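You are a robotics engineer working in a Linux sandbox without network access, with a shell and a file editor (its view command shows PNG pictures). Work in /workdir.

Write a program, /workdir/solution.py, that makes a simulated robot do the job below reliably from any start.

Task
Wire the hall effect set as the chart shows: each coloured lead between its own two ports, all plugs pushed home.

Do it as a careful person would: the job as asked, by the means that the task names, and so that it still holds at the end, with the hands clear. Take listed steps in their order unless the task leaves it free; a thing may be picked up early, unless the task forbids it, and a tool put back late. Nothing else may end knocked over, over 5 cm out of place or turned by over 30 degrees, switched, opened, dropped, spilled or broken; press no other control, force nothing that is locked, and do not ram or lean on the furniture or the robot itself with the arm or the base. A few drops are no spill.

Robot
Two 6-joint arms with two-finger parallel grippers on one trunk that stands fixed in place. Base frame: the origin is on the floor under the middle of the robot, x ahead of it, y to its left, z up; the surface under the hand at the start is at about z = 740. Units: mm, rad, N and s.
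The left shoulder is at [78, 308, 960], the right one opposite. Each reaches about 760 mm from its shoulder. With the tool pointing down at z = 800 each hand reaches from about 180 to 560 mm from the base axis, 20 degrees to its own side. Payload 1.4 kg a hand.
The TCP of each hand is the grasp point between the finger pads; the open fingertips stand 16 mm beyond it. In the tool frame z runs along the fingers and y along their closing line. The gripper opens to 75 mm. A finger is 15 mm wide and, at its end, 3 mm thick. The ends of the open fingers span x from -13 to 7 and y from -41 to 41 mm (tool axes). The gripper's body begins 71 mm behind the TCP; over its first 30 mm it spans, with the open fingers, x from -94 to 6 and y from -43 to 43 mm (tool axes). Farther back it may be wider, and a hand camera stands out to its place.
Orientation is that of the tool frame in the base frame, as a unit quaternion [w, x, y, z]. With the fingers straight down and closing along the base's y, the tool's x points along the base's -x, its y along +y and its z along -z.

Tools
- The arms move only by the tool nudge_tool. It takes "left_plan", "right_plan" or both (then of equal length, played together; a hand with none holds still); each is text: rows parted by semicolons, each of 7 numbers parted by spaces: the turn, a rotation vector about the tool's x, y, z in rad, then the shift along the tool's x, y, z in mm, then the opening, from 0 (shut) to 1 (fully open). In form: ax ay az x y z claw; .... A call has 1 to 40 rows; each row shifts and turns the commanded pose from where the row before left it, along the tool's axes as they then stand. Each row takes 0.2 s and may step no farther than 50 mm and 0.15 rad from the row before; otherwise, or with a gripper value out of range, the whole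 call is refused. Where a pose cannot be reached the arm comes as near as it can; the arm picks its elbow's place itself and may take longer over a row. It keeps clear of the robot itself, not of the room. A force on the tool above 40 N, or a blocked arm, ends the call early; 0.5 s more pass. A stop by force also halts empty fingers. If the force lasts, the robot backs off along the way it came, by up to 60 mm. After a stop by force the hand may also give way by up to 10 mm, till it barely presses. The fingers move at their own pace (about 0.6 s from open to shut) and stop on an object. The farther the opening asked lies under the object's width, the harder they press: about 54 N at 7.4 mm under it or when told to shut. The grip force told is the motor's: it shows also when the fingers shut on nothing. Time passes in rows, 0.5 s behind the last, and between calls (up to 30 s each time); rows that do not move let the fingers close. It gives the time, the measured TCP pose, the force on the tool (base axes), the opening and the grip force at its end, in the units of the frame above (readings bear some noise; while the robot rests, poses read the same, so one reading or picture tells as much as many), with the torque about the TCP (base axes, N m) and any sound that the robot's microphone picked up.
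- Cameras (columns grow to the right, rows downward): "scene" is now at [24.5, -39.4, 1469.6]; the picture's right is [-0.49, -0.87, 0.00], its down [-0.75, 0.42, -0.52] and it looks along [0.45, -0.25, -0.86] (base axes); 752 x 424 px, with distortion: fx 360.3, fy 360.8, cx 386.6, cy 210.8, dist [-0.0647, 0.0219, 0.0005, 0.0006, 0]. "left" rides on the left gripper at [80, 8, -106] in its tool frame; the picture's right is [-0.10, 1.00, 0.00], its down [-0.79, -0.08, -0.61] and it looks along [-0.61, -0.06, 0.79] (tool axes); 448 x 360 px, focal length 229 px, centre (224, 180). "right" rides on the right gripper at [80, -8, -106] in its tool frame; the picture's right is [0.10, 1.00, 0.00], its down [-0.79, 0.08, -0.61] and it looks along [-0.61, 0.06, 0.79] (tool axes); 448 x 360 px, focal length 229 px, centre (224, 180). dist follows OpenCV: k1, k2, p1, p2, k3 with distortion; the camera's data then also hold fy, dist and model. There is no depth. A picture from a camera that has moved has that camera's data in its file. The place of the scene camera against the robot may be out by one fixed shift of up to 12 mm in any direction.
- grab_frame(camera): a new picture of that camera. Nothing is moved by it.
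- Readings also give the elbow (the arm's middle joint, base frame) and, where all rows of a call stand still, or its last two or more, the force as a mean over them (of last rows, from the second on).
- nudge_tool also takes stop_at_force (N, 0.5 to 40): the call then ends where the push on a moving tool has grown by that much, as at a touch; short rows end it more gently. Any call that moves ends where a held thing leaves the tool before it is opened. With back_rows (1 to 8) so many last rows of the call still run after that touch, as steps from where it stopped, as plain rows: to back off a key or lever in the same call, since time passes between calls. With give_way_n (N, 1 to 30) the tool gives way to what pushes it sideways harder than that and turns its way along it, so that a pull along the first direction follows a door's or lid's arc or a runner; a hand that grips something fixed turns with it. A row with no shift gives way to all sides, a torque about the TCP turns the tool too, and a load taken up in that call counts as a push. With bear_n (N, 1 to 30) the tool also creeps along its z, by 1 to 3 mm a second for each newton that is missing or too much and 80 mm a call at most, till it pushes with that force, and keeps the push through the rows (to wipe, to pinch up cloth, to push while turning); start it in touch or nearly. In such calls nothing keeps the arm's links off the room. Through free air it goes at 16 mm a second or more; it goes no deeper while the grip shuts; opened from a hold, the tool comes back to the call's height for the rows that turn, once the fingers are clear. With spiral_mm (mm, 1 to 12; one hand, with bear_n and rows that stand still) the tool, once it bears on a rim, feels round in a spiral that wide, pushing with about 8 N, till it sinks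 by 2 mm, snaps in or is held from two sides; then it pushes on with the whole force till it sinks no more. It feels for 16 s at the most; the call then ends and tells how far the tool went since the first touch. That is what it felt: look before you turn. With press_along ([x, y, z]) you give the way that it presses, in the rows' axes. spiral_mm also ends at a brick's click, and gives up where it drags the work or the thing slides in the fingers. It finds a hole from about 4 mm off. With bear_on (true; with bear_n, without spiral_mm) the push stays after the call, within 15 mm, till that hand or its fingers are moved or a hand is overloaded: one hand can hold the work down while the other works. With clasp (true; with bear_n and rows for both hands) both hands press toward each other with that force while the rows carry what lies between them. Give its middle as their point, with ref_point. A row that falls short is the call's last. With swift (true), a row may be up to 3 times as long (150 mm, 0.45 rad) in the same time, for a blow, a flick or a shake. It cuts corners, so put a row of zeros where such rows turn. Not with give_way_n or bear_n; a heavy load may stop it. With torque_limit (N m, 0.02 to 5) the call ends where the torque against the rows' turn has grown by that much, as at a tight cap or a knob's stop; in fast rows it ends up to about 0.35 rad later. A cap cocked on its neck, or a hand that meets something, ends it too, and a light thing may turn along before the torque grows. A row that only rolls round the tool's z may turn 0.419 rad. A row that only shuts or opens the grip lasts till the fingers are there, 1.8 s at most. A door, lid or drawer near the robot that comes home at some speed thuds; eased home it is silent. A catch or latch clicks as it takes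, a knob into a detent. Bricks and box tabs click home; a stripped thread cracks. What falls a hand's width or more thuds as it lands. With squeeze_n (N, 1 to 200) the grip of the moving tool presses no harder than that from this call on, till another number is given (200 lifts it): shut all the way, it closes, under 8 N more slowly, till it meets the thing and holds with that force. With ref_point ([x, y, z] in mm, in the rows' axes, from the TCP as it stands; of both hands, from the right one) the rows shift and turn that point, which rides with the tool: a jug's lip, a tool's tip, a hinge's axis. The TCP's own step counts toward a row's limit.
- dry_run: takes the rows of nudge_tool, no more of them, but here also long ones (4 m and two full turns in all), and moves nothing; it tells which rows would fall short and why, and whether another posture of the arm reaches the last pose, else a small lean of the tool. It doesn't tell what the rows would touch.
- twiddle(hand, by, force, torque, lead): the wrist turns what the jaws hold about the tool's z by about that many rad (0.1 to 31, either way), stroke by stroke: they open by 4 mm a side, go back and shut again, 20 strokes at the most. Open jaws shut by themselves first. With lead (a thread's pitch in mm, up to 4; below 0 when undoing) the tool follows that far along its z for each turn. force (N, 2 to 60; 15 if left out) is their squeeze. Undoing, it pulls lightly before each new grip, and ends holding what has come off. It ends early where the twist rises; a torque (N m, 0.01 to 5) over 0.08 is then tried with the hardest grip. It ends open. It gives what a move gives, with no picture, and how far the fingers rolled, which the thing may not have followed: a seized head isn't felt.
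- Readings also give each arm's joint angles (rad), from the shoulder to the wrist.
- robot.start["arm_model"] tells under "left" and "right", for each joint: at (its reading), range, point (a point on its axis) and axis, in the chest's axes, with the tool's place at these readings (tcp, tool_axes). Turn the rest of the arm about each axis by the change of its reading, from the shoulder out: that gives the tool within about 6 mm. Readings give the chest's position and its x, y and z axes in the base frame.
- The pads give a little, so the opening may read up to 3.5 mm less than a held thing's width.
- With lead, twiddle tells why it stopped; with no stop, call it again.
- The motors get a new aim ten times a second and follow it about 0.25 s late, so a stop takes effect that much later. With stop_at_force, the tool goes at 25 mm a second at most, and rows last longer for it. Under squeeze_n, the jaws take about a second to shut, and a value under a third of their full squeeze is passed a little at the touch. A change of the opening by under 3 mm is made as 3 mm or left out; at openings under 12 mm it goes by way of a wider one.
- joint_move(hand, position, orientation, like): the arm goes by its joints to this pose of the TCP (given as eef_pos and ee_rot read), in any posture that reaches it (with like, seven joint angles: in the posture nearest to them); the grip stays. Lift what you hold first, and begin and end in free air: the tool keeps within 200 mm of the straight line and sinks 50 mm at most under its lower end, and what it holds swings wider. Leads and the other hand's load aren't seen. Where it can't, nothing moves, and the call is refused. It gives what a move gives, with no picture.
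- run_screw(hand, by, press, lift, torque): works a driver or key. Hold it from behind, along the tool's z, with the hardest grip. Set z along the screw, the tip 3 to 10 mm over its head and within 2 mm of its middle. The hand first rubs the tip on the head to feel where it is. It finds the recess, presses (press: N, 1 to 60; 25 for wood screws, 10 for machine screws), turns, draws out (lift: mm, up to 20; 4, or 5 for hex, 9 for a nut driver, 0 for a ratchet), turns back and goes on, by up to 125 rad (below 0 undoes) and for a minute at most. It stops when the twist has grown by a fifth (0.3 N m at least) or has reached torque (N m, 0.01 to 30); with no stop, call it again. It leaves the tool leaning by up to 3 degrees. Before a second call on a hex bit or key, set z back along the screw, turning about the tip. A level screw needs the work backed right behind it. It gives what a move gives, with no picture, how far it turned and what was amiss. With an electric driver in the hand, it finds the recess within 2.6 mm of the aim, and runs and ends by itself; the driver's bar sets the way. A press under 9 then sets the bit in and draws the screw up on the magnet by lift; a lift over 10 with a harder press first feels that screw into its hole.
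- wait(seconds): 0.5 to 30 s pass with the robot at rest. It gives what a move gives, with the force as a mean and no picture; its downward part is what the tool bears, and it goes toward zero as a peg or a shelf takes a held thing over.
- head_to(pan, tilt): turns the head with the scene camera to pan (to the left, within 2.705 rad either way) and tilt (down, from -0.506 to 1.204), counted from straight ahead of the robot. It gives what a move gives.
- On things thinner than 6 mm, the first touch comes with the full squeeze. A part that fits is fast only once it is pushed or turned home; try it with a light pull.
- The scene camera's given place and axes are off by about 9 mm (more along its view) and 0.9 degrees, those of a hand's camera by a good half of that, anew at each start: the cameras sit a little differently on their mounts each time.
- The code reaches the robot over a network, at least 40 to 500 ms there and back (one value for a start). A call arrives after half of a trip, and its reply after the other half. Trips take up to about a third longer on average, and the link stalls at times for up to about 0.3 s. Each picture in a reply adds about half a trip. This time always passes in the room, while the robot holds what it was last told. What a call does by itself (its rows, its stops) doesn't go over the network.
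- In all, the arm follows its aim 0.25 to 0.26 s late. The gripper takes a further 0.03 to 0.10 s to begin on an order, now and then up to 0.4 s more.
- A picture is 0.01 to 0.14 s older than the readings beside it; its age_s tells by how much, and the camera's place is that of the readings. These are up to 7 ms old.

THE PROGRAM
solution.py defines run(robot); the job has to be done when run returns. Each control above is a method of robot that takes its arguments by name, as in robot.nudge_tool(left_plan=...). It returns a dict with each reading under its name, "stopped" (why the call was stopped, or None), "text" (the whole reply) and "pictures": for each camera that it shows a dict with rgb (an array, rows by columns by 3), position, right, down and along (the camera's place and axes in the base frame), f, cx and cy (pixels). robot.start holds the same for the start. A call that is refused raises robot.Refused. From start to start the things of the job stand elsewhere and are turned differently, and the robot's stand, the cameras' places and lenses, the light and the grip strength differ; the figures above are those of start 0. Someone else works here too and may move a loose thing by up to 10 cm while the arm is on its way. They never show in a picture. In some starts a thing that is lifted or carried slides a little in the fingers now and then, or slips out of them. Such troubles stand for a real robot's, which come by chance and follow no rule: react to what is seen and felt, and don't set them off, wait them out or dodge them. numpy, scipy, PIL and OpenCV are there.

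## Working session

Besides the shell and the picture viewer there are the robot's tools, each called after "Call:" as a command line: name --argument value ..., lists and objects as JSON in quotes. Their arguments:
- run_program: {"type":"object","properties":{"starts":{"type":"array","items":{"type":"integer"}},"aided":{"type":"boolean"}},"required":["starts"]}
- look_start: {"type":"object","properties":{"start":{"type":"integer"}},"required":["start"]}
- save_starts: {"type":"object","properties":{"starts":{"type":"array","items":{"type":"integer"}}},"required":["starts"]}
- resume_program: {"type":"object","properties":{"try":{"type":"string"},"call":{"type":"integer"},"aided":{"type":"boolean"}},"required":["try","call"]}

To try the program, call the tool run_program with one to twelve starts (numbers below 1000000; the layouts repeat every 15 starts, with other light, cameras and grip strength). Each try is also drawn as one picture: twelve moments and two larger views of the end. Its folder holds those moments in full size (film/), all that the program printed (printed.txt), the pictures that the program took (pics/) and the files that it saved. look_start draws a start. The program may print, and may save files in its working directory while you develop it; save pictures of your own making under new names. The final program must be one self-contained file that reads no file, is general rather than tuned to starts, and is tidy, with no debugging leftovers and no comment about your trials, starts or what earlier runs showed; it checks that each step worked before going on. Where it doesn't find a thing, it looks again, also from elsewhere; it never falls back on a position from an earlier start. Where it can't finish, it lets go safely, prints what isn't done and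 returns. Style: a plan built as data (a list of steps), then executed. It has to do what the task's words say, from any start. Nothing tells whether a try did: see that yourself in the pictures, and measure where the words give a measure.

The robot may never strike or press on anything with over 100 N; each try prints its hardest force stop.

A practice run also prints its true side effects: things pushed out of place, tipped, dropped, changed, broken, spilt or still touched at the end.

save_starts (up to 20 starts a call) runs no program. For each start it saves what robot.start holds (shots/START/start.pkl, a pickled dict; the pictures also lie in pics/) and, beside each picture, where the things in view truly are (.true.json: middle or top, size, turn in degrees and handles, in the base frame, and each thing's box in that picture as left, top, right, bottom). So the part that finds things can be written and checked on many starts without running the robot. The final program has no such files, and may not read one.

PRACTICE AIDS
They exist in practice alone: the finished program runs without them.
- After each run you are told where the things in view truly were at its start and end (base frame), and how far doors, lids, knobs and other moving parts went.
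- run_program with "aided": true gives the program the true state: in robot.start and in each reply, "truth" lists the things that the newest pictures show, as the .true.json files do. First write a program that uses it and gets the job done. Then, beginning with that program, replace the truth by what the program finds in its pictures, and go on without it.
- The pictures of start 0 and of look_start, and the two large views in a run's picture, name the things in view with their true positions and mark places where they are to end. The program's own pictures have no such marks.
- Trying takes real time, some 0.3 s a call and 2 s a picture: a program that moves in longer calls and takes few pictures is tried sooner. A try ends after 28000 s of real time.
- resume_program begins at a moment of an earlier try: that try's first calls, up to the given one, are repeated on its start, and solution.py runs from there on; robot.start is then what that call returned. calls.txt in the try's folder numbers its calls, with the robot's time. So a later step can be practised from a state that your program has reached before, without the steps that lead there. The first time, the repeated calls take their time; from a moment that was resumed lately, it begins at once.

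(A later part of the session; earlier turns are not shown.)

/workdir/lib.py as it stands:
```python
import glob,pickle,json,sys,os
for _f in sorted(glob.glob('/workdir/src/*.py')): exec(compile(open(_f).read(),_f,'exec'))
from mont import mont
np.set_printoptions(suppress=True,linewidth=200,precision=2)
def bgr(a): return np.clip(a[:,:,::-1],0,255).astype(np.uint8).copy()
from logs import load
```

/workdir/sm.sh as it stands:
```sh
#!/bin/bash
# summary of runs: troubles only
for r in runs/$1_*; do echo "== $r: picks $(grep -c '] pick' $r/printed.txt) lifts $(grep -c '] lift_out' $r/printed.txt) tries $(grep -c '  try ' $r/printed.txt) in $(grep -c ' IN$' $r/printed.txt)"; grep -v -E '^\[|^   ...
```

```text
                                                                                          
                                                                                          
                                                                                          
                                                                                          
FILLED 11 seen 11 unseated {10}

start 10: the program ran to its end; ended at 871 s after 553 calls; force stops 3, the hardest at 40 N; side effects: none; picture: runs/016_start10/film.png
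truly, at the start (base frame, mm): blue lead middle [351.0, 282.0, 743.0]; blue plug middle [472.0, 290.0, 745.0], turned -106.0 degrees; blue plug middle [448.0, 209.0, 745.0], turned -106.0 degrees; red lead middle [325.0, 125.0, 743.0]; red plug middle [438.0, 172.0, 745.0], turned -88.0 degrees; red plug middle [441.0, 87.0, 745.0], turned -88.0 degrees; white lead middle [250.0, -80.0, 743.0]; white plug middle [372.0, -83.0, 745.0], turned -113.0 degrees; white plug middle [340.0, -163.0, 745.0], turned -112.0 degrees; black lead middle [332.0, -53.0, 743.0]; black plug middle [447.0, -12.0, 745.0], turned -91.0 degrees; black plug middle [445.0, -97.0, 745.0], turned -90.0 degrees; yellow lead middle [276.0, -269.0, 743.0]; yellow plug middle [396.0, -292.0, 745.0], turned -121.0 degrees; yellow plug middle [351.0, -364.0, 745.0], turned -121.0 degrees; green lead middle [319.0, -498.0, 743.0]
truly, at the end (base frame, mm): blue lead middle [412.0, -282.0, 763.0]; blue plug middle [491.0, -355.0, 776.0], turned -90.0 degrees; blue plug middle [493.0, -178.0, 776.0], turned -90.0 degrees; red lead middle [386.0, 51.0, 758.0]; red plug middle [493.0, 135.0, 776.0], turned -90.0 degrees; red plug middle [493.0, -43.0, 776.0], turned -90.0 degrees; white lead middle [357.0, 77.0, 756.0]; white plug middle [429.0, -66.0, 746.0], turned 41.0 degrees; white plug middle [462.0, 136.0, 746.0], turned 50.0 degrees; black lead middle [394.0, -18.0, 763.0]; black plug middle [493.0, -133.0, 776.0], turned -90.0 degrees; black plug middle [493.0, 90.0, 776.0], turned 90.0 degrees; yellow lead middle [393.0, -199.0, 757.0]; yellow plug middle [493.0, -87.0, 776.0], turned -90.0 degrees; yellow plug middle [493.0, -310.0, 776.0], turned -90.0 degrees; green lead middle [386.0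, 93.0, 761.0]
           
                                                                                          
                                                                                          
                                                                                          
                                                                                          
                                                                                          
                                                                                          
                                                                                          
                                                                                          
                                                                                          
                                                                                          
                                                                                          
                                                                                          
                                                                                          
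                                                                                          
                                                                                          
                                                                                          
                                                                                          
                                                                                          
                                                                                          
                                                                                          
                                                                                          
                                                                                          
                                                                                          
                                                                                          
                                                                                          
                                                                                          
                                                                                          
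FILLED 10 seen 10 unseated {0}

start 11: the program ran to its end; ended at 734 s after 435 calls; force stops 2, the hardest at 40 N; side effects: none; picture: runs/016_start11/film.png
truly, at the start (base frame, mm): blue lead middle [261.0, 218.0, 742.0]; blue plug middle [379.0, 248.0, 745.0], turned -96.0 degrees; blue plug middle [370.0, 164.0, 745.0], turned -96.0 degrees; red lead middle [378.0, 43.0, 743.0]; red plug middle [500.0, 43.0, 745.0], turned -110.0 degrees; red plug middle [470.0, -37.0, 745.0], turned -110.0 degrees; white lead middle [387.0, -146.0, 743.0]; white plug middle [494.0, -87.0, 745.0], turned -81.0 degrees; white plug middle [507.0, -171.0, 745.0], turned -81.0 degrees; black lead middle [311.0, -117.0, 744.0]; black plug middle [431.0, -140.0, 746.0], turned -122.0 degrees; black plug middle [387.0, -213.0, 746.0], turned -121.0 degrees; yellow lead middle [369.0, -258.0, 745.0]; yellow plug middle [486.0, -233.0, 745.0], turned -98.0 degrees; yellow plug middle [475.0, -317.0, 745.0], turned -98.0 degrees; green lead middle [252.0, -354.0, 742.0]
truly, at the end (base frame, mm): blue lead middle [475.0, -294.0, 768.0]; blue plug middle [543.0, -178.0, 776.0], turned -90.0 degrees; blue plug middle [543.0, -355.0, 776.0], turned -91.0 degrees; red lead middle [436.0, 46.0, 757.0]; red plug middle [543.0, 135.0, 776.0], turned -90.0 degrees; red plug middle [543.0, -43.0, 776.0], turned -90.0 degrees; white lead middle [436.0, -311.0, 757.0]; white plug middle [543.0, -223.0, 776.0], turned -90.0 degrees; white plug middle [543.0, -400.0, 776.0], turned -90.0 degrees; black lead middle [437.0, -180.0, 755.0]; black plug middle [543.0, -133.0, 776.0], turned -90.0 degrees; black plug middle [533.0, -142.0, 748.0], turned -47.0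 degrees; yellow lead middle [479.0, -214.0, 762.0]; yellow plug middle [543.0, -88.0, 776.0], turned -90.0 degrees; yellow plug middle [543.0, -310.0, 776.0], turned -90.0 degrees; green lead middle [436.0, 95.0, 759.0]
         
                                                                                          
                                                                                          
                                                                                          
                                                                                          
                                                                                          
                                                                                          
                                                                                          
                                                                                          
                                                                                          
                                                                                          
                                                                                          
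                                                                                          
                                                                                          
                                                                                          
                                                                                          
                                                                                          
                                                                                          
                                                                                          
                                                                                          
                                                                                          
                                                                                          
                                                                                          
                                                                                          
                                                                                          
                                                                                          
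                                                                                          
                                                                                          
FILLED 11 seen 11 unseated set()
```

```bash
cd /workdir && ./sm.sh 016 22
```

```text
== runs/016_start10: picks 27 lifts 5 tries 21 in 10
green lead: the green plug does not go into port GUARD
    330 stopped in row 9 (left hand): the force on the tool passed its limit at 40 N (the readings are from 
    344 stopped in row 8 (left hand): the force on the tool passed its limit at 40 N (the readings are from 
    360 stopped in row 8 (left hand): the force on the tool passed its limit at 40 N (the readings are from 
    home 14:16.4b 17:16.5b 20:17.3b 22:18.0b 24:18.2b 26:18.2b 14:23.3b 17:23.2b 20:23.1b 22:24.1b 24:23.4b 26:23.7b 14:23.6b 17:23.9b 20:24.1b 22:24.9b 24:24.4b 26:24.5b
white lead: the white plug at -79, 46, turned -49 cannot be taken as it lies
white lead: the white plug at -80, 46, turned -50 cannot be taken as it lies
white lead: the white plug at -80, 46, turned -50 cannot be taken as it lies
white lead: the white plug at -80, 47, turned -50 cannot be taken as it lies
white lead: the white plug at -79, 47, turned -51 cannot be taken as it lies
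white lead: the white plug at -80, 47, turned -50 cannot be taken as it lies
white lead: the white plug at -80, 47, turned -50 cannot be taken as it lies
white lead: the white plug at -81, 47, turned -51 cannot be taken as it lies
white lead: the white plug at -80, 47, turned -50 cannot be taken as it lies
white lead: the white plug at -80, 46, turned -50 cannot be taken as it lies
white lead: the white plug at -82, 47, turned -50 cannot be taken as it lies
white lead: the white plug at -81, 47, turned -50 cannot be taken as it lies
white lead: the white plug at -80, 47, turned -51 cannot be taken as it lies
white lead: the white plug at -80, 46, turned -51 cannot be taken as it lies
white lead: the white plug at -80, 46, turned -50 cannot be taken as it lies
white lead: the white plug at -80, 46, turned -50 cannot be taken as it lies
FILLED 10 seen 10 unseated {0}
== runs/016_start11: picks 13 lifts 4 tries 20 in 11
    52 stopped in row 2 (right hand): the force on the tool passed its limit at 40 N (the readings are from
white lead: right arm: stopped in row 2 (right hand): the force on the tool passed its limit at 40 N (the readings are from after the stop); the commanded pose is now the
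black lead: the black plug does not go into port 3
    301 stopped in row 8 (right hand): the force on the tool passed its limit at 40 N (the readings are from
black lead: no hand can take a black plug
black lead: no hand can take a black plug
black lead: no hand can take a black plug
black lead: no hand can take a black plug
black lead: no hand can take a black plug
black lead: no hand can take a black plug
black lead: no hand can take a black plug
black lead: no hand can take a black plug
black lead: no hand can take a black plug
black lead: no hand can take a black plug
black lead: no hand can take a black plug
black lead: no hand can take a black plug
black lead: no hand can take a black plug
black lead: no hand can take a black plug
FILLED 11 seen 11 unseated set()
== runs/016_start2: picks 23 lifts 4 tries 14 in 11
black lead: the black plug at -60, -88, turned 6 is not there
black lead: the black plug at -60, -88, turned 6 is not there
green lead: no hand can take a green plug
green lead: no hand can take a green plug
green lead: no hand can take a green plug
green lead: no hand can take a green plug
green lead: no hand can take a green plug
green lead: no hand can take a green plug
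green lead: no hand can take a green plug
blue lead: the fingers closed to 2.6 mm on the blue plug at -135, -42, turned -48
    389 stopped in row 8 (right hand): the force on the tool passed its limit at 40 N (the readings are from
    405 stopped in row 8 (right hand): the force on the tool passed its limit at 40 N (the readings are from
    home 14:12.0b 17:12.2b 20:12.6b 22:13.2b 24:18.8b 26:18.2b 14:24.9b 17:24.1b 20:24.3b 22:24.7b 24:25.3b 26:24.9b 14:24.8b 17:24.2b 20:24.6b 22:25.0b 24:25.0b 26:24.7b
green lead: no hand can take a green plug
green lead: the green plug at -83, 95, turned -57 cannot be taken as it lies
green lead: the green plug at -83, 97, turned -55 cannot be taken as it lies
green lead: the green plug at -84, 97, turned -57 cannot be taken as it lies
green lead: the green plug at -84, 96, turned -57 cannot be taken as it lies
green lead: the green plug at -83, 96, turned -55 cannot be taken as it lies
green lead: no hand can take a green plug
green lead: the green plug at -87, 101, turned -55 cannot be taken as it lies
FILLED 11 seen 10 unseated {10}
== runs/016_start3: picks 14 lifts 3 tries 13 in 12
    209 stopped in row 2 (right hand): the force on the tool passed its limit at 40 N (the readings are from
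yellow lead: right arm: stopped in row 2 (right hand): the force on the tool passed its limit at 40 N (the readings are from after the stop); the commanded pose is now th
white lead: the fingers closed to 0.0 mm on the white plug at -98, 24, turned -57
FILLED 12 seen 7 unseated set()
== runs/016_start4: picks 17 lifts 5 tries 33 in 12
red lead: the red plug does not go into port OUT+
red lead: the red plug does not go into port OUT+
    294 stopped in row 2 (left hand): the force on the tool passed its limit at 40 N (the readings are from 
red lead: left arm: stopped in row 2 (left hand): the force on the tool passed its limit at 40 N (the readings are from after the stop); the commanded pose is now the mea
yellow lead: the yellow plug does not go into port HI
FILLED 12 seen 12 unseated set()
== runs/016_start5: picks 14 lifts 4 tries 22 in 12
white lead: the white plug does not go into port PROBE
    343 stopped in row 2 (left hand): the force on the tool passed its limit at 40 N (the readings are from 
blue lead: left arm: stopped in row 2 (left hand): the force on the tool passed its limit at 40 N (the readings are from after the stop); the commanded pose is now the me
FILLED 12 seen 12 unseated set()
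== runs/016_start6: picks 13 lifts 7 tries 16 in 12
    280 stopped in row 6 (right hand): the force on the tool passed its limit at 50 N (the readings are from
yellow lead: right arm: stopped in row 6 (right hand): the force on the tool passed its limit at 50 N (the readings are from after the stop); the commanded pose is now th
    282 stopped in row 8 (right hand): the force on the tool passed its limit at 49 N (the readings are from
    284 heard: thud
FILLED 12 seen 12 unseated set()
== runs/016_start7: picks 14 lifts 5 tries 22 in 12
red lead: the red plug does not go into port 1
blue lead: the fingers closed to 2.5 mm on the blue plug at -146, -49, turned 50
FILLED 12 seen 12 unseated set()
== runs/016_start8: picks 18 lifts 5 tries 14 in 11
    167 stopped in row 7 (left hand): the force on the tool passed its limit at 40 N (the readings are from 
    186 stopped in row 1 (right hand): the force on the tool passed its limit at 40 N (the readings are from
blue lead: right arm: stopped in row 1 (right hand): the force on the tool passed its limit at 40 N (the readings are from after the stop); the commanded pose is now the 
    224 stopped in row 2 (right hand): the force on the tool passed its limit at 40 N (the readings are from
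green lead: right arm: stopped in row 2 (right hand): the force on the tool passed its limit at 40 N (the readings are from after the stop); the commanded pose is now the
    287 stopped in row 2 (left hand): the held thing left the tool; the commanded pose is now the measured o
white lead: left arm: stopped in row 2 (left hand): the held thing left the tool; the commanded pose is now the measured one
white lead: left arm: stopped in row 11 (left hand): the arm was blocked; the commanded pose is now the measured one
    393 stopped in row 9 (right hand): the force on the tool passed its limit at 40 N (the readings are from
    407 stopped in row 8 (right hand): the force on the tool passed its limit at 40 N (the readings are from
    home 14:15.9b 17:15.8b 20:15.9b 22:16.1b 24:16.1b 26:16.1b 14:24.3b 17:23.2b 20:23.5b 22:23.9b 24:24.0b 26:24.0b 14:23.8b 17:23.9b 20:24.1b 22:24.2b 24:23.9b 26:24.4b
    431 heard: thud
yellow lead: right arm cannot reach [-169.  -87.   32.]
red lead: no hand can take a red plug
red lead: no hand can take a red plug
red lead: no hand can take a red plug
red lead: no hand can take a red plug
red lead: no hand can take a red plug
red lead: no hand can take a red plug
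red lead: no hand can take a red plug
red lead: no hand can take a red plug
FILLED 11 seen 10 unseated {11}
== runs/016_start9: picks 18 lifts 5 tries 58 in 11
blue lead: the blue plug does not go into port LO
blue lead: the blue plug does not go into port LO
blue lead: the blue plug does not go into port LO
blue lead: the blue plug does not go into port LO
    home 14:6.7b 17:7.7b 20:7.6b 22:8.3b 24:8.3b 26:8.9b 14:7.8b 17:8.1b 20:8.1b 22:8.1b 24:8.4b 26:8.4b 14:7.9b 17:7.9b 20:7.7b 22:8.2b 24:8.1b 26:8.2b UNSEATED
green lead: the green plug does not go into port GUARD
black lead: the black plug does not go into port 3
black lead: no hand can take a black plug
black lead: no hand can take a black plug
black lead: no hand can take a black plug
black lead: no hand can take a black plug
black lead: no hand can take a black plug
black lead: no hand can take a black plug
black lead: no hand can take a black plug
black lead: no hand can take a black plug
black lead: no hand can take a black plug
black lead: no hand can take a black plug
black lead: no hand can take a black plug
black lead: no hand can take a black plug
black lead: no hand can take a black plug
black lead: no hand can take a black plug
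FILLED 11 seen 11 unseated {10}
```

```bash
cd /workdir && cat runs/016_start2/printed.txt | grep -v '^ *$' | cut -c1-220; cat logs.py an2.py
```

```text
['black', 'white', 'red', 'yellow', 'green', 'blue']
[51 #46] pick right black plug at -70, -4, turned 6 tilt 0.5 back False cost 0.9
[65 #54] insert 6
    try 3 roll 0.0 touch [-3.4  0.2 -0.5] ([527.0, -32.0, 775.0], -89.0, 88) 3:-3.9 11:-4.3 miss
    try 3 roll 0.0 touch [-0.1 -0.7  1.4] ([530.0, -33.0, 776.0], -90.0, 89) 3:-0.5 11:5.7 IN
    home 14:11.8!b 
[92 #74] pick left black plug at -60, -88, turned 6 tilt 0.7 back False cost 2.3
black lead: the black plug at -60, -88, turned 6 is not there
[102 #79] pick left black plug at -60, -88, turned 6 tilt 0.7 back False cost 7.3
black lead: the black plug at -60, -88, turned 6 is not there
[112 #84] pick left black plug at -60, -88, turned 6 tilt 0.7 back False cost 12.3
black lead: the black plug at -60, -88, turned 6 is not there
[123 #89] pick left black plug at -60, -88, turned 6 tilt 0.7 back False cost 17.3
black lead: the black plug at -60, -88, turned 6 is not there
[133 #94] pick left black plug at -60, -88, turned 6 tilt 0.7 back False cost 22.3
black lead: the black plug at -60, -88, turned 6 is not there
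[143 #99] pick left black plug at -60, -88, turned 6 tilt 0.7 back False cost 27.3
[157 #107] insert 2
    try OUT- roll -0.0 touch [-1.3  0.9 -2.3] ([527.0, 190.0, 772.0], -90.0, 89) 3:-2.0 11:-2.5 miss
    try OUT- roll -0.0 touch [2.  0.5 1.6] ([531.0, 190.0, 776.0], -90.0, 90) 3:2.7 11:6.6 IN
    home 14:13.4!b 
[184 #128] pick left white plug at -81, 113, turned -1 tilt 0.5 back False cost 8.8
[197 #136] lift_out [-90.53 -51.63 465.  ]
[206 #138] insert 8
    try PROBE roll -0.55 touch [1.5 0.4 1.2] ([529.0, -123.0, 776.0], -90.0, 89) 3:3.1 11:9.1 IN
    home 14:15.0!b 
[228 #152] pick right white plug at -131, -36, turned 77 tilt 0.5 back False cost 1.1
[241 #160] insert 11
    try FIELD roll 0.0 touch [ 1.7 -0.1  1.7] ([530.0, -300.0, 776.0], -90.0, 89) 3:2.4 11:6.6 IN
    home 14:10.1b 17:15.1!b 
[266 #177] pick right red plug at -87, 67, turned 17 tilt 0.5 back False cost 0.9
[280 #185] lift_out [-88.5    3.88 465.  ]
[288 #187] insert 4
    try 1 roll 0.4 touch [-0.5  0.8  0.4] ([528.0, 59.0, 776.0], -90.0, 90) 3:1.0 11:8.0 IN
    home 14:10.7b 17:15.2!b 
[313 #203] pick left red plug at -144, -14, turned -86 tilt 0.5 back False cost 2.4
[326 #211] insert 1
    try OUT+ roll -0.0 touch [-0.9 -3.8 -1.4] ([525.0, 230.0, 773.0], -90.0, 89) 3:-0.1 11:-0.6 miss
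    try OUT+ roll -0.0 touch [ 1.7 -0.4  0.6] ([528.0, 234.0, 775.0], -90.0, 90) 3:3.7 11:4.7 13W:11.2b IN
    home 14:11.3b 17:15.4!b 
[365 #235] pick right yellow plug at -131, -139, turned -21 tilt 0.5 back False cost 1.1
[376 #243] insert 9
    try HI roll 0.0 touch [ 1.  -0.2  1.5] ([530.0, -210.0, 776.0], -90.0, 89) 3:1.5 11:6.8 IN
    home 14:12.8!b 
[395 #257] pick right yellow plug at -162, -262, turned -43 tilt 0.6 back False cost 3.7
[407 #265] insert 5
    try 2 roll 0.0 touch [2.  0.2 3.5] ([530.0, 13.0, 777.0], -91.0, 89) 3:3.1 11:6.8 IN
    home 14:13.8!b 
[427 #280] pick right green plug at -167, -372, turned -33 tilt 0.5 back False cost 0.9
[438 #288] lift_out [-89.31  50.7  465.  ]
[449 #290] insert 3
    try SHIELD roll 0.55 touch [-1.7  1.2  0.3]  3:-1.8 11:8.3 IN
    home 14:13.4!b 
green lead: no hand can take a green plug
green lead: no hand can take a green plug
green lead: no hand can take a green plug
green lead: no hand can take a green plug
green lead: no hand can take a green plug
green lead: no hand can take a green plug
green lead: no hand can take a green plug
[470 #312] pick left blue plug at -173, 212, turned 13 tilt 0.5 back False cost 1.0
[484 #320] lift_out [-110.3 -124.7  465. ]
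[495 #322] insert 7
    try 4 roll -0.4 touch [-0.5 -0.9  0.9] ([528.0, -79.0, 776.0], -90.0, 89) 3:2.8 11:8.9 IN
    home 14:10.3b 17:14.0!b 
[520 #338] pick right blue plug at -138, -38, turned -50 tilt 0.5 back False cost 5.6
blue lead: the fingers closed to 2.6 mm on the blue plug at -135, -42, turned -48
[536 #348] pick right blue plug at -115, -65, turned -53 tilt 0.5 back False cost 3.0
[548 #356] insert 10
    try LO roll 0.0 touch [-1.5 73.8  8. ] ([527.0, -179.0, 784.0], -82.0, 90) 3:10.5 11:11.7 IN
    389 stopped in row 8 (right hand): the force on the tool passed its limit at 40 N (the readings are from
    405 stopped in row 8 (right hand): the force on the tool passed its limit at 40 N (the readings are from
    home 14:12.0b 17:12.2b 20:12.6b 22:13.2b 24:18.8b 26:18.2b 14:24.9b 17:24.1b 20:24.3b 22:24.7b 24:25.3b 26:24.9b 14:24.8b 17:24.2b 20:24.6b 22:25.0b 24:25.0b 26:24.7b UNSEATED
green lead: no hand can take a green plug
[655 #417] pick left green plug at -91, 105, turned -53 tilt 0.7 back False cost 6.3
green lead: the green plug at -83, 95, turned -57 cannot be taken as it lies
[664 #422] pick left green plug at -91, 105, turned -53 tilt 0.7 back False cost 11.3
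green lead: the green plug at -83, 97, turned -55 cannot be taken as it lies
[674 #427] pick left green plug at -91, 105, turned -53 tilt 0.7 back False cost 16.3
green lead: the green plug at -84, 97, turned -57 cannot be taken as it lies
[683 #432] pick left green plug at -91, 105, turned -53 tilt 0.7 back False cost 21.3
green lead: the green plug at -84, 96, turned -57 cannot be taken as it lies
[692 #437] pick left green plug at -91, 105, turned -53 tilt 0.7 back False cost 26.3
green lead: the green plug at -83, 96, turned -55 cannot be taken as it lies
green lead: no hand can take a green plug
[701 #443] pick left green plug at -91, 105, turned -53 tilt 0.7 back False cost 31.3
green lead: the green plug at -87, 101, turned -55 cannot be taken as it lies
FILLED 11 seen 10 unseated {10}
import pickle
def load(run):
    with open(run+'/log.pkl','rb') as f:
        first=pickle.load(f)
        if isinstance(first,tuple): return first
        LOG=[]
        while True:
            try: LOG.append(pickle.load(f))
            except Exception: return first,LOG
from lib import *
st,LOG=load(sys.argv[1])
lo,hi=int(sys.argv[2]),int(sys.argv[3]); side=sys.argv[4]; colour=sys.argv[5]
class R: start=st
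arm=Arm(R,side)
held=None
for l in LOG:
    if l['kind']=='pic' and l['cam']==side and 'errors' in l:
        arm.calibration.errors=l['errors']; arm.calibration.bench=l['bench0']; held=l.get('held',held)
    if l['kind']=='call' and lo<=l['call']<=hi and l['name']!='dry_run':
        r=l['reply']; arm.read(r); arm.command=arm.q+np.array([-1,1,-1,1,-1,-1])*.03
        P=arm.tool@held
        T=[t for t in r.get('truth',[]) if t['name']==colour+' plug']; tcp=np.array(r[side+'_eef_pos'])
        t=min(T,key=lambda t:np.linalg.norm(np.array(t['centre'])-tcp)) if T else None
        F=np.array(r[side+'_force']); M=np.array(r[side+'_moment'])
        print(l['call'],l['name'][:5],'F',F,'M',M,'ctr',apply(P,[3,0,0]).round(1),'pitch %.1f yaw %.1f'%(np.degrees(P[2,0]),np.degrees(P[1,0])),t and (t['centre'],t['yaw'],t.get('tilt')),r[side+'_grip_width'],[x for x in r['text'].splitlines() if x.startswith('heard')],(r['stopped'] or '')[:50])
```

View /workdir/runs/016_start2/film.png

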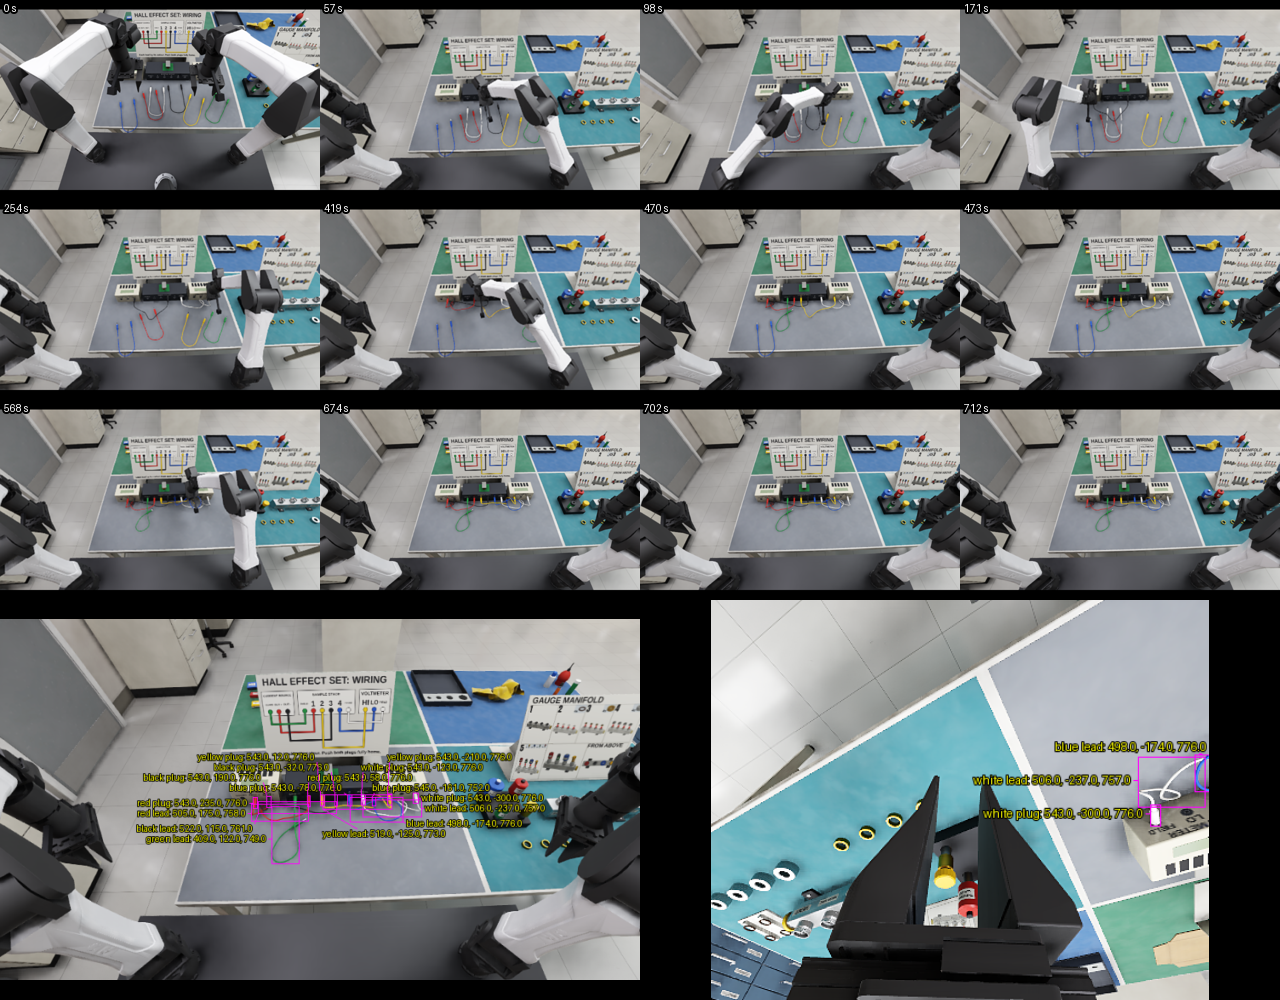

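```bash
cd /workdir && for k in 8 9; do echo == $k; cat runs/016_start$k/printed.txt | grep -v '^ *$' | uniq | cut -c1-170; done
```

```text
== 8
['red', 'black', 'blue', 'green', 'white', 'yellow']
[52 #46] pick left red plug at -67, 187, turned -6 tilt 0.5 back False cost 0.8
[64 #54] insert 1
    try OUT+ roll -0.0 touch [-0.6  0.3  0.4] ([528.0, 185.0, 776.0], -89.0, 89) 3:-0.7 11:2.6 IN
    home 14:8.9b 17:9.4b 20:12.8!b 
red lead: no hand can take a red plug
[92 #79] pick right black plug at -70, -4, turned 2 tilt 0.5 back False cost 0.9
[107 #87] insert 6
    try 3 roll 0.0 touch [ 3.  -0.1  2.4] ([530.0, -83.0, 776.0], -90.0, 90) 3:4.0 11:8.8 IN
    home 14:15.1!b 
[126 #101] pick right black plug at -64, -90, turned 12 tilt 0.7 back False cost 2.0
[138 #109] insert 2
    try OUT- roll 0.55 touch [-0.7  0.6  1. ] ([528.0, 140.0, 776.0], -89.0, 90) 3:1.1 11:7.4 IN
    home 14:13.8!b 
[159 #124] pick left blue plug at -133, 385, turned 24 tilt 0.5 back False cost 1.8
    130 stopped in row 1 (left hand): the force on the tool passed its limit at 40 N (the readings are from 
blue lead: left arm: stopped in row 1 (left hand): the force on the tool passed its limit at 40 N (the readings are from after the stop); the commanded pose is now the me
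[169 #131] set_down left blue plug at -141, -60, turned 0 tilt 0.49633051039518605 back False cost 0.5
    134 stopped in row 2 (left hand): the force on the tool passed its limit at 40 N (the readings are from 
[182 #140] pick left blue plug at -153, -72, turned -79 tilt 0.5 back False cost 2.4
[197 #148] lift_out [-93.07  -6.65 465.  ]
[205 #150] insert 7
    try 4 roll -0.55 touch [ 2.7 -0.4  1.1] ([528.0, -129.0, 776.0], -90.0, 90) 3:6.1 11:12.0 IN
    159 stopped in row 13 (left hand): the force on the tool passed its limit at 40 N (the readings are from
    161 stopped in row 7 (left hand): the force on the tool passed its limit at 40 N (the readings are from 
    163 stopped in row 6 (left hand): the force on the tool passed its limit at 40 N (the readings are from 
    165 stopped in row 7 (left hand): the force on the tool passed its limit at 40 N (the readings are from 
    167 stopped in row 7 (left hand): the force on the tool passed its limit at 40 N (the readings are from 
    home 14:13.3b 17:14.2b 20:13.7b 22:13.7b 24:13.4b 26:13.7b 14:13.2!b 
[251 #180] pick right blue plug at -110, -100, turned -6 tilt 0.5 back False cost 0.9
    186 stopped in row 1 (right hand): the force on the tool passed its limit at 40 N (the readings are from
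blue lead: right arm: stopped in row 1 (right hand): the force on the tool passed its limit at 40 N (the readings are from after the stop); the commanded pose is now the 
[261 #187] set_down right blue plug at -139, -345, turned 0 tilt 0.49422837044234746 back False cost 0.2
[272 #195] pick right blue plug at -130, -365, turned -46 tilt 0.5 back False cost 2.4
[283 #203] insert 10
    try LO roll 0.0 touch [3.5 0.3 2. ] ([530.0, -305.0, 776.0], -90.0, 90) 3:4.1 11:9.8 IN
    home 14:15.1!b 
[302 #218] pick right green plug at -133, -295, turned -7 tilt 0.5 back False cost 2.3
    224 stopped in row 2 (right hand): the force on the tool passed its limit at 40 N (the readings are from
green lead: right arm: stopped in row 2 (right hand): the force on the tool passed its limit at 40 N (the readings are from after the stop); the commanded pose is now the
[312 #225] set_down right green plug at -169, 150, turned 0 tilt 0.49800377648409305 back False cost 0.4
[327 #234] pick right green plug at -178, 172, turned 31 tilt 0.5 back False cost 3.4
[340 #242] lift_out [-88.26  47.96 465.  ]
[349 #244] insert 3
    try SHIELD roll 0.55 touch [2.1 0.2 1.2]  3:4.3 11:10.6 IN
    home 14:14.7!b 
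[369 #258] pick left green plug at -188, 1, turned -66 tilt 0.5 back False cost 2.2
[382 #266] insert 0
    try GUARD roll -0.0 touch [2.4 0.2 1.2]  3:2.6 11:7.8 IN
    home 14:13.9!b 
[402 #281] pick left white plug at -101, 102, turned -10 tilt 0.5 back False cost 11.7
    287 stopped in row 2 (left hand): the held thing left the tool; the commanded pose is now the measured o
white lead: left arm: stopped in row 2 (left hand): the held thing left the tool; the commanded pose is now the measured one
[420 #293] pick left white plug at -83, 132, turned -42 tilt 0.5 back False cost 14.3
[433 #301] lift_out [-92.65 -53.02 465.  ]
white lead: left arm: stopped in row 11 (left hand): the arm was blocked; the commanded pose is now the measured one
[436 #303] set_down left white plug at -139, -30, turned 0 tilt 0.527685170486167 back False cost 0.6
[449 #312] pick left white plug at -124, -41, turned -43 tilt 0.5 back False cost 0.7
[463 #320] lift_out [-92.86 -53.02 465.  ]
[471 #322] insert 8
    try PROBE roll -0.55 touch [-0.4 -2.7  2.3] ([527.0, -176.0, 778.0], -90.0, 89) 3:-0.8 11:0.5 13W:-1.2b miss
    try PROBE roll -0.55 touch [-0.3 -2.3 -0.2] ([527.0, -176.0, 776.0], -90.0, 89) 3:-0.3 11:0.8 13W:-1.2b miss
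    try PROBE roll -0.55 touch [1.8 0.5 0.5] ([529.0, -173.0, 776.0], -89.0, 91) 3:4.6 11:10.9 IN
    home 14:14.9!b 
[517 #352] pick right white plug at -89, 63, turned 53 tilt 0.5 back False cost 21.4
[529 #360] insert 11
    try FIELD roll 0.0 touch [3.4 0.4 2.1] ([513.0, -350.0, 780.0], -43.0, 101) 3:16.5 11:17.2 IN
    393 stopped in row 9 (right hand): the force on the tool passed its limit at 40 N (the readings are from
    407 stopped in row 8 (right hand): the force on the tool passed its limit at 40 N (the readings are from
    home 14:15.9b 17:15.8b 20:15.9b 22:16.1b 24:16.1b 26:16.1b 14:24.3b 17:23.2b 20:23.5b 22:23.9b 24:24.0b 26:24.0b 14:23.8b 17:23.9b 20:24.1b 22:24.2b 24:23.9b 26:24.4b
[633 #422] pick left yellow plug at -136, 50, turned -157 tilt 0.5 back True cost 6.7
[656 #430] lift_out [-128.12  -85.13  465.  ]
    431 heard: thud
[666 #432] set_down left yellow plug at -199, -30, turned 26 tilt 0.5 back True cost 7.8
[684 #440] pick right yellow plug at -86, -60, turned -2 tilt 0.5 back False cost 4.1
[696 #448] insert 9
    try HI roll 0.0 touch [1.1 1.2 0.1] ([527.0, -259.0, 772.0], 91.0, 89) 3:0.6 11:0.2 miss
    try HI roll 0.0 touch [2.2 0.1 3. ] ([528.0, -260.0, 775.0], 90.0, 90) 3:4.2 11:10.4 IN
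    home 14:15.8!b 
[723 #468] pick right yellow plug at -174, -76, turned 125 tilt 0.5 back False cost 3.0
yellow lead: right arm cannot reach [-169.  -87.   32.]
[736 #473] pick right yellow plug at -174, -76, turned 126 tilt 0.4 back False cost 8.5
[749 #481] insert 5
    try 2 roll 0.4 touch [ 2.7 -0.3  1.4] ([530.0, -38.0, 777.0], 91.0, 89) 3:3.6 11:10.0 IN
    home 14:14.3!b 
red lead: no hand can take a red plug
FILLED 11 seen 10 unseated {11}
== 9
['white', 'red', 'blue', 'green', 'black', 'yellow']
[66 #46] pick right white plug at -68, 19, turned 3 tilt 0.5 back False cost 1.1
[82 #54] insert 8
    try PROBE roll 0.0 touch [ 2.4 -0.6  2.6] ([528.0, -223.0, 776.0], -90.0, 89) 3:4.4 11:9.2 IN
    home 14:15.7!b 
[105 #68] pick right white plug at -77, 106, turned 18 tilt 0.5 back False cost 0.8
[121 #76] insert 11
    try FIELD roll 0.0 touch [ 1.9 -0.4  1.6] ([526.0, -400.0, 774.0], -90.0, 90) 3:5.1 11:10.5 IN
    home 14:16.9!b 
[145 #91] pick right red plug at -80, -41, turned 57 tilt 0.5 back False cost 1.6
[161 #99] lift_out [-96.84 171.88 465.  ]
[171 #101] insert 4
    try 1 roll 0.0 touch [2.9 0.2 2.2] ([530.0, -42.0, 776.0], -90.0, 90) 3:3.8 11:9.3 IN
    home 14:12.3b 17:15.2!b 
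[200 #117] pick left red plug at -88, 87, turned -25 tilt 0.5 back False cost 3.1
[216 #125] insert 1
    try OUT+ roll -0.0 touch [-0.  -0.8 -1.5] ([527.0, 134.0, 772.0], -90.0, 88) 3:-0.5 11:-1.4 miss
    try OUT+ roll -0.0 touch [ 0.1 -0.1 -1.6] ([527.0, 134.0, 772.0], -89.0, 89) 3:-0.9 11:-1.4 miss
    try OUT+ roll -0.0 touch [ 1.3 -0.4  2.2] ([528.0, 134.0, 776.0], -89.0, 89) 3:2.5 11:8.3 IN
    home 14:14.6!b 
[259 #152] pick left blue plug at -115, 281, turned -14 tilt 0.7 back False cost 2.6
[274 #160] lift_out [-96.85   7.57 465.  ]
[285 #162] insert 7
    try 4 roll -0.55 touch [-0.1 -0.1  2.4] ([528.0, -179.0, 776.0], -90.0, 90) 3:1.7 11:7.5 IN
    home 14:13.9!b 
[309 #176] pick right blue plug at -152, 120, turned 55 tilt 0.5 back False cost 16.0
[325 #184] insert 10
    try LO roll 0.0 touch [ 4.  -1.1  1.7] ([523.0, -356.0, 780.0], 88.0, 92) 3:7.4 11:7.0 miss
    try LO roll 0.0 touch [ 3.4 -0.   0.7] ([522.0, -355.0, 779.0], 87.0, 92) 3:7.4 11:6.9 miss
    try LO roll 0.0 touch [ 2.7 -0.3 -2. ] ([521.0, -355.0, 776.0], 88.0, 92) 3:7.3 11:7.1 miss
    try LO roll 0.0 touch [2.4 0.4 3.5] ([521.0, -355.0, 781.0], 88.0, 92) 3:7.5 11:7.0 miss
    try LO roll 0.0 touch [4.2 2.2 0. ] ([523.0, -353.0, 778.0], 88.0, 92) 3:7.3 11:7.0 miss
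    try LO roll 0.0 touch [ 3.7 -1.4  5.5] ([522.0, -356.0, 783.0], 87.0, 92) 3:7.7 11:7.2 miss
    try LO roll 0.0 touch [ 3.  -3.1 -0.6] ([522.0, -358.0, 777.0], 87.0, 92) 3:7.2 11:7.0 miss
blue lead: the blue plug does not go into port LO
[397 #228] set_down right blue plug at -144, -330, turned 0 tilt 0.5052282177361719 back False cost 0.2
[409 #236] pick right blue plug at -139, -320, turned -54 tilt 0.5 back False cost 3.2
[423 #244] insert 10
    try LO roll 0.0 touch [ 4.3 -0.2  1.5] ([525.0, -356.0, 778.0], 95.0, 98) 3:5.3 11:4.8 miss
    try LO roll 0.0 touch [ 2.9 -0.3  0.2] ([524.0, -356.0, 777.0], 95.0, 98) 3:5.2 11:4.8 miss
    try LO roll 0.0 touch [3.6 0.1 4.4] ([525.0, -355.0, 781.0], 95.0, 98) 3:5.2 11:4.7 miss
    try LO roll 0.0 touch [ 1.8  0.4 -2.3] ([523.0, -355.0, 774.0], 95.0, 98) 3:5.1 11:4.8 miss
    try LO roll 0.0 touch [3.7 0.7 0.6] ([525.0, -354.0, 777.0], 95.0, 98) 3:5.2 11:4.6 miss
    try LO roll 0.0 touch [ 2.7 -3.3  2.5] ([524.0, -358.0, 779.0], 95.0, 98) 3:5.3 11:4.9 miss
    try LO roll 0.0 touch [2.7 2.  2.2] ([524.0, -353.0, 779.0], 95.0, 98) 3:5.5 11:4.9 miss
blue lead: the blue plug does not go into port LO
[495 #288] set_down right blue plug at -159, -240, turned 0 tilt 0.49760931089167254 back False cost 0.1
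[507 #297] pick right blue plug at -241, -238, turned -151 tilt 0.4 back True cost 5.3
[525 #305] set_down right blue plug at -189, 195, turned -26 tilt 0.4 back True cost 6.3
[545 #313] pick right blue plug at -178, 198, turned 24 tilt 0.5 back False cost 3.5
[561 #321] insert 10
    try LO roll 0.0 touch [ 2.4 -0.4  0.4] ([524.0, -356.0, 777.0], 158.0, 97) 3:5.5 11:5.2 miss
    try LO roll 0.0 touch [4.  0.3 1.9] ([525.0, -355.0, 778.0], 157.0, 97) 3:5.2 11:5.2 miss
    try LO roll 0.0 touch [ 3.6  0.8 -1.2] ([525.0, -354.0, 775.0], 157.0, 97) 3:5.5 11:5.0 miss
    try LO roll 0.0 touch [ 3.4 -0.8  4.3] ([524.0, -356.0, 781.0], 156.0, 97) 3:5.5 11:4.9 miss
    try LO roll 0.0 touch [ 3.9 -1.6 -0.9] ([525.0, -357.0, 775.0], 156.0, 98) 3:5.6 11:5.1 miss
    try LO roll 0.0 touch [3.2 2.7 2.5] ([524.0, -353.0, 779.0], 156.0, 98) 3:5.9 11:5.2 miss
    try LO roll 0.0 touch [ 2.4 -1.8  2.7] ([524.0, -357.0, 779.0], 154.0, 98) 3:5.5 11:5.2 miss
blue lead: the blue plug does not go into port LO
[634 #365] set_down right blue plug at -144, -330, turned 0 tilt 0.4996550554131523 back False cost 0.2
[646 #373] pick right blue plug at -108, -286, turned -29 tilt 0.3 back False cost 14.3
[660 #381] insert 10
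    try LO roll 0.0 touch [-4.1 -4.2 -1.5] ([529.0, -364.0, 781.0], 26.0, 76) 3:-4.6 11:-5.4b miss
    try LO roll 0.0 touch [-4.7 -0.2 -2.4] ([529.0, -360.0, 780.0], 23.0, 76) 3:-5.0 11:-5.8 miss
    try LO roll 0.0 touch [-5.1 -1.2 -2.7] ([529.0, -361.0, 780.0], 25.0, 76) 3:-5.2 11:-6.2b miss
    try LO roll 0.0 touch [-5.2 -1.1 -1.9] ([528.0, -360.0, 781.0], 25.0, 76) 3:-5.6 11:-6.6b miss
    try LO roll 0.0 touch [-5.2 -0.9 -1. ] ([528.0, -360.0, 782.0], 26.0, 76) 3:-5.6 11:-6.6b miss
    try LO roll 0.0 touch [-5.4  0.1 -1.2] ([528.0, -359.0, 781.0], 27.0, 76) 3:-5.6 11:-6.9b miss
    try LO roll 0.0 touch [-5.5 -0.  -0.7] ([528.0, -359.0, 782.0], 27.0, 75) 3:-5.5 11:-6.7b miss
blue lead: the blue plug does not go into port LO
[742 #431] set_down right blue plug at -143, -345, turned 0 tilt 0.2970357913838435 back False cost 1.4
[754 #439] pick right blue plug at -136, -300, turned -25 tilt 0.3 back False cost 15.6
[768 #447] insert 10
    try LO roll 0.0 touch [-3.  -3.5  0.1] ([527.0, -360.0, 775.0], 70.0, 86) 3:-3.0 11:-3.8 miss
    try LO roll 0.0 touch [-2.9 -1.5 -0.4] ([527.0, -358.0, 774.0], 71.0, 86) 3:-3.2 11:-4.1 miss
    try LO roll 0.0 touch [-3.4 -1.2 -0.7] ([527.0, -357.0, 774.0], 71.0, 86) 3:-3.1 11:-4.6b miss
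    try LO roll 0.0 touch [-2.   0.7  1.9] ([528.0, -355.0, 776.0], 72.0, 87) 3:-1.9 11:1.2 IN
    home 14:6.7b 17:7.7b 20:7.6b 22:8.3b 24:8.3b 26:8.9b 14:7.8b 17:8.1b 20:8.1b 22:8.1b 24:8.4b 26:8.4b 14:7.9b 17:7.9b 20:7.7b 22:8.2b 24:8.1b 26:8.2b UNSEATED
[913 #527] pick right green plug at -134, -326, turned -10 tilt 0.5 back False cost 2.0
[928 #535] lift_out [-91.99  46.67 465.  ]
[939 #537] insert 3
    try SHIELD roll 0.0 touch [1.  0.7 2.2]  3:3.1 11:8.8 IN
    home 14:10.7b 17:15.0!b 
[968 #553] pick left green plug at -125, 76, turned 6 tilt 0.5 back False cost 4.3
[984 #561] insert 0
    try GUARD roll -0.0 touch [ 1.7 -0.9 -0.4]  3:5.6 11:5.4 miss
    try GUARD roll -0.0 touch [3.  0.2 2.4]  3:5.3 11:4.9 miss
    try GUARD roll -0.0 touch [3.1 1.9 0. ]  3:5.2 11:4.8 miss
    try GUARD roll -0.0 touch [ 3.3 -0.5  2.1]  3:5.3 11:5.0 miss
    try GUARD roll -0.0 touch [ 2.1  0.4 -2.5]  3:5.2 11:4.9 miss
    try GUARD roll -0.0 touch [2.9 1.6 4.8]  3:5.3 11:4.8 miss
    try GUARD roll -0.0 touch [ 2.4 -0.7  4.3]  3:5.2 11:4.7 miss
green lead: the green plug does not go into port GUARD
[1056 #605] set_down left green plug at -143, 285, turned 0 tilt 0.5026212539864352 back False cost 0.2
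[1068 #613] pick left green plug at -148, 291, turned 37 tilt 0.5 back False cost 3.4
[1083 #621] insert 0
    try GUARD roll -0.0 touch [0.1 0.1 2. ]  3:-0.7 11:7.0 IN
    home 14:13.5!b 
[1106 #635] pick right black plug at -154, -106, turned -15 tilt 0.5 back False cost 1.3
[1120 #643] insert 6
    try 3 roll 0.0 touch [-1.9 -3.4 -0.4] ([527.0, -136.0, 774.0], -91.0, 89) 3:-1.9 11:-2.7 miss
    try 3 roll 0.0 touch [-1.7 -3.1 -1.3] ([527.0, -136.0, 773.0], -90.0, 89) 3:-2.0 11:-2.6 miss
    try 3 roll 0.0 touch [-2.  -2.  -2.3] ([527.0, -134.0, 773.0], -91.0, 89) 3:-2.1 11:-2.6 miss
    try 3 roll 0.0 touch [-1.9 -2.1 -1.7] ([527.0, -134.0, 773.0], -90.0, 89) 3:-2.0 11:-2.8 miss
    try 3 roll 0.0 touch [-2.2 -1.9 -2.1] ([527.0, -134.0, 773.0], -90.0, 89) 3:-2.1 11:-2.6 miss
    try 3 roll 0.0 touch [-1.6 -1.9 -1.5] ([527.0, -134.0, 773.0], -90.0, 89) 3:-2.0 11:-2.6 miss
    try 3 roll 0.0 touch [-1.8 -1.4 -1.4] ([527.0, -133.0, 773.0], -90.0, 89) 3:-1.9 11:-2.5 miss
black lead: the black plug does not go into port 3
[1191 #687] set_down right black plug at -158, 270, turned 0 tilt 0.4941746226269574 back False cost 1.2
[1207 #696] pick right black plug at -146, 284, turned 45 tilt 0.5 back False cost 2.7
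[1225 #704] lift_out [-107.95   78.72  465.  ]
[1235 #706] insert 6
    try 3 roll 0.0 touch [1.5 0.7 1. ] ([528.0, -131.0, 775.0], -90.0, 89) 3:4.8 11:10.2 IN
    home 14:16.0!b 
black lead: no hand can take a black plug
[1257 #727] pick right yellow plug at -184, -127, turned -70 tilt 0.5 back False cost 4.1
[1277 #735] lift_out [-88.17 -81.4  465.  ]
[1289 #737] insert 9
    try HI roll 0.0 touch [2.1 0.1 0.9] ([529.0, -310.0, 776.0], -90.0, 90) 3:4.1 11:9.9 IN
    home 14:15.0!b 
[1311 #751] pick right yellow plug at -162, -84, turned 45 tilt 0.5 back False cost 1.8
[1326 #759] insert 5
    try 2 roll 0.0 touch [2.9 0.  1.4] ([530.0, -88.0, 776.0], -90.0, 90) 3:3.5 11:8.3 IN
    home 14:10.4b 17:11.9b 20:14.8!b 
black lead: no hand can take a black plug
FILLED 11 seen 11 unseated {10}
```

```bash
cd /workdir && cat an5.py lib.py mont.py; ls runs/016_start2 runs/016_start2/pics | head -30; du -sh runs
```

```text
from lib import *
st,LOG=load(sys.argv[1])
ims=[]
for l in LOG:
    if l['kind']=='pic' and 'held' in l:
        v=View(l['pic'],l['mount']); c=v.project(l['held'][:3,3]); x0,y0=int(c[0])-35,int(c[1])-60
        im=np.clip(v.rgb[y0:y0+100,x0:x0+70]/255,0,1)**0.6*255
        im=cv2.resize(bgr(im),None,fx=3,fy=3,interpolation=cv2.INTER_CUBIC)
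        for a in (-25,-15,15,31):
            p=(v.project(apply(l['held'],[a,0,0]))-[x0,y0]+.5)*3-.5; cv2.circle(im,tuple(np.round(p).astype(int)),2,(255,0,255),-1)
        im=im[::-1,::-1].copy(); cv2.putText(im,str(l['call']),(2,12),0,.45,(0,255,255),1); ims.append(im)
lo=int(sys.argv[2]) if len(sys.argv)>2 else 0
ims=ims[lo:lo+18]
while len(ims)%6: ims.append(ims[0]*0)
cv2.imwrite('v/a.png',np.vstack([np.hstack(ims[i:i+6]) for i in range(0,len(ims),6)])); print('ok',len(ims))
import glob,pickle,json,sys,os
for _f in sorted(glob.glob('/workdir/src/*.py')): exec(compile(open(_f).read(),_f,'exec'))
from mont import mont
np.set_printoptions(suppress=True,linewidth=200,precision=2)
def bgr(a): return np.clip(a[:,:,::-1],0,255).astype(np.uint8).copy()
from logs import load
import sys,cv2,numpy as np
def mont(ims,cols,out,scale=1):
    h=max(i.shape[0] for i in ims);w=max(i.shape[1] for i in ims)
    rows=(len(ims)+cols-1)//cols
    M=np.zeros((rows*h,cols*w,3),np.uint8)
    for k,i in enumerate(ims): M[k//cols*h:k//cols*h+i.shape[0],k%cols*w:k%cols*w+i.shape[1]]=i
    if scale!=1: M=cv2.resize(M,None,fx=scale,fy=scale,interpolation=cv2.INTER_CUBIC if scale>1 else cv2.INTER_AREA)
    cv2.imwrite(out,M)
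if __name__=='__main__':
    out,cols,scale=sys.argv[1],int(sys.argv[2]),float(sys.argv[3])
    ims=[]
    for f in sys.argv[4:]:
        i=cv2.imread(f)
        if i.shape[:2]==(360,448): i=i[::-1,::-1].copy()
        cv2.putText(i,f.split('/')[-1][:-4],(2,12),0,0.4,(0,255,255),1)
        ims.append(i)
    mont(ims,cols,out,scale)
runs/016_start2:
calls.txt
film
film.png
log.pkl
pics
printed.txt
solution.py

runs/016_start2/pics:
000_left.json
000_left.png
000_right.json
000_right.png
000_scene.json
000_scene.png
005_scene.json
005_scene.png
008_left.json
008_left.png
012_left.json
012_left.png
015_left.json
015_left.png
019_left.json
019_left.png
022_left.json
022_left.png
026_left.json
026_left.png
1.4G	runs
```

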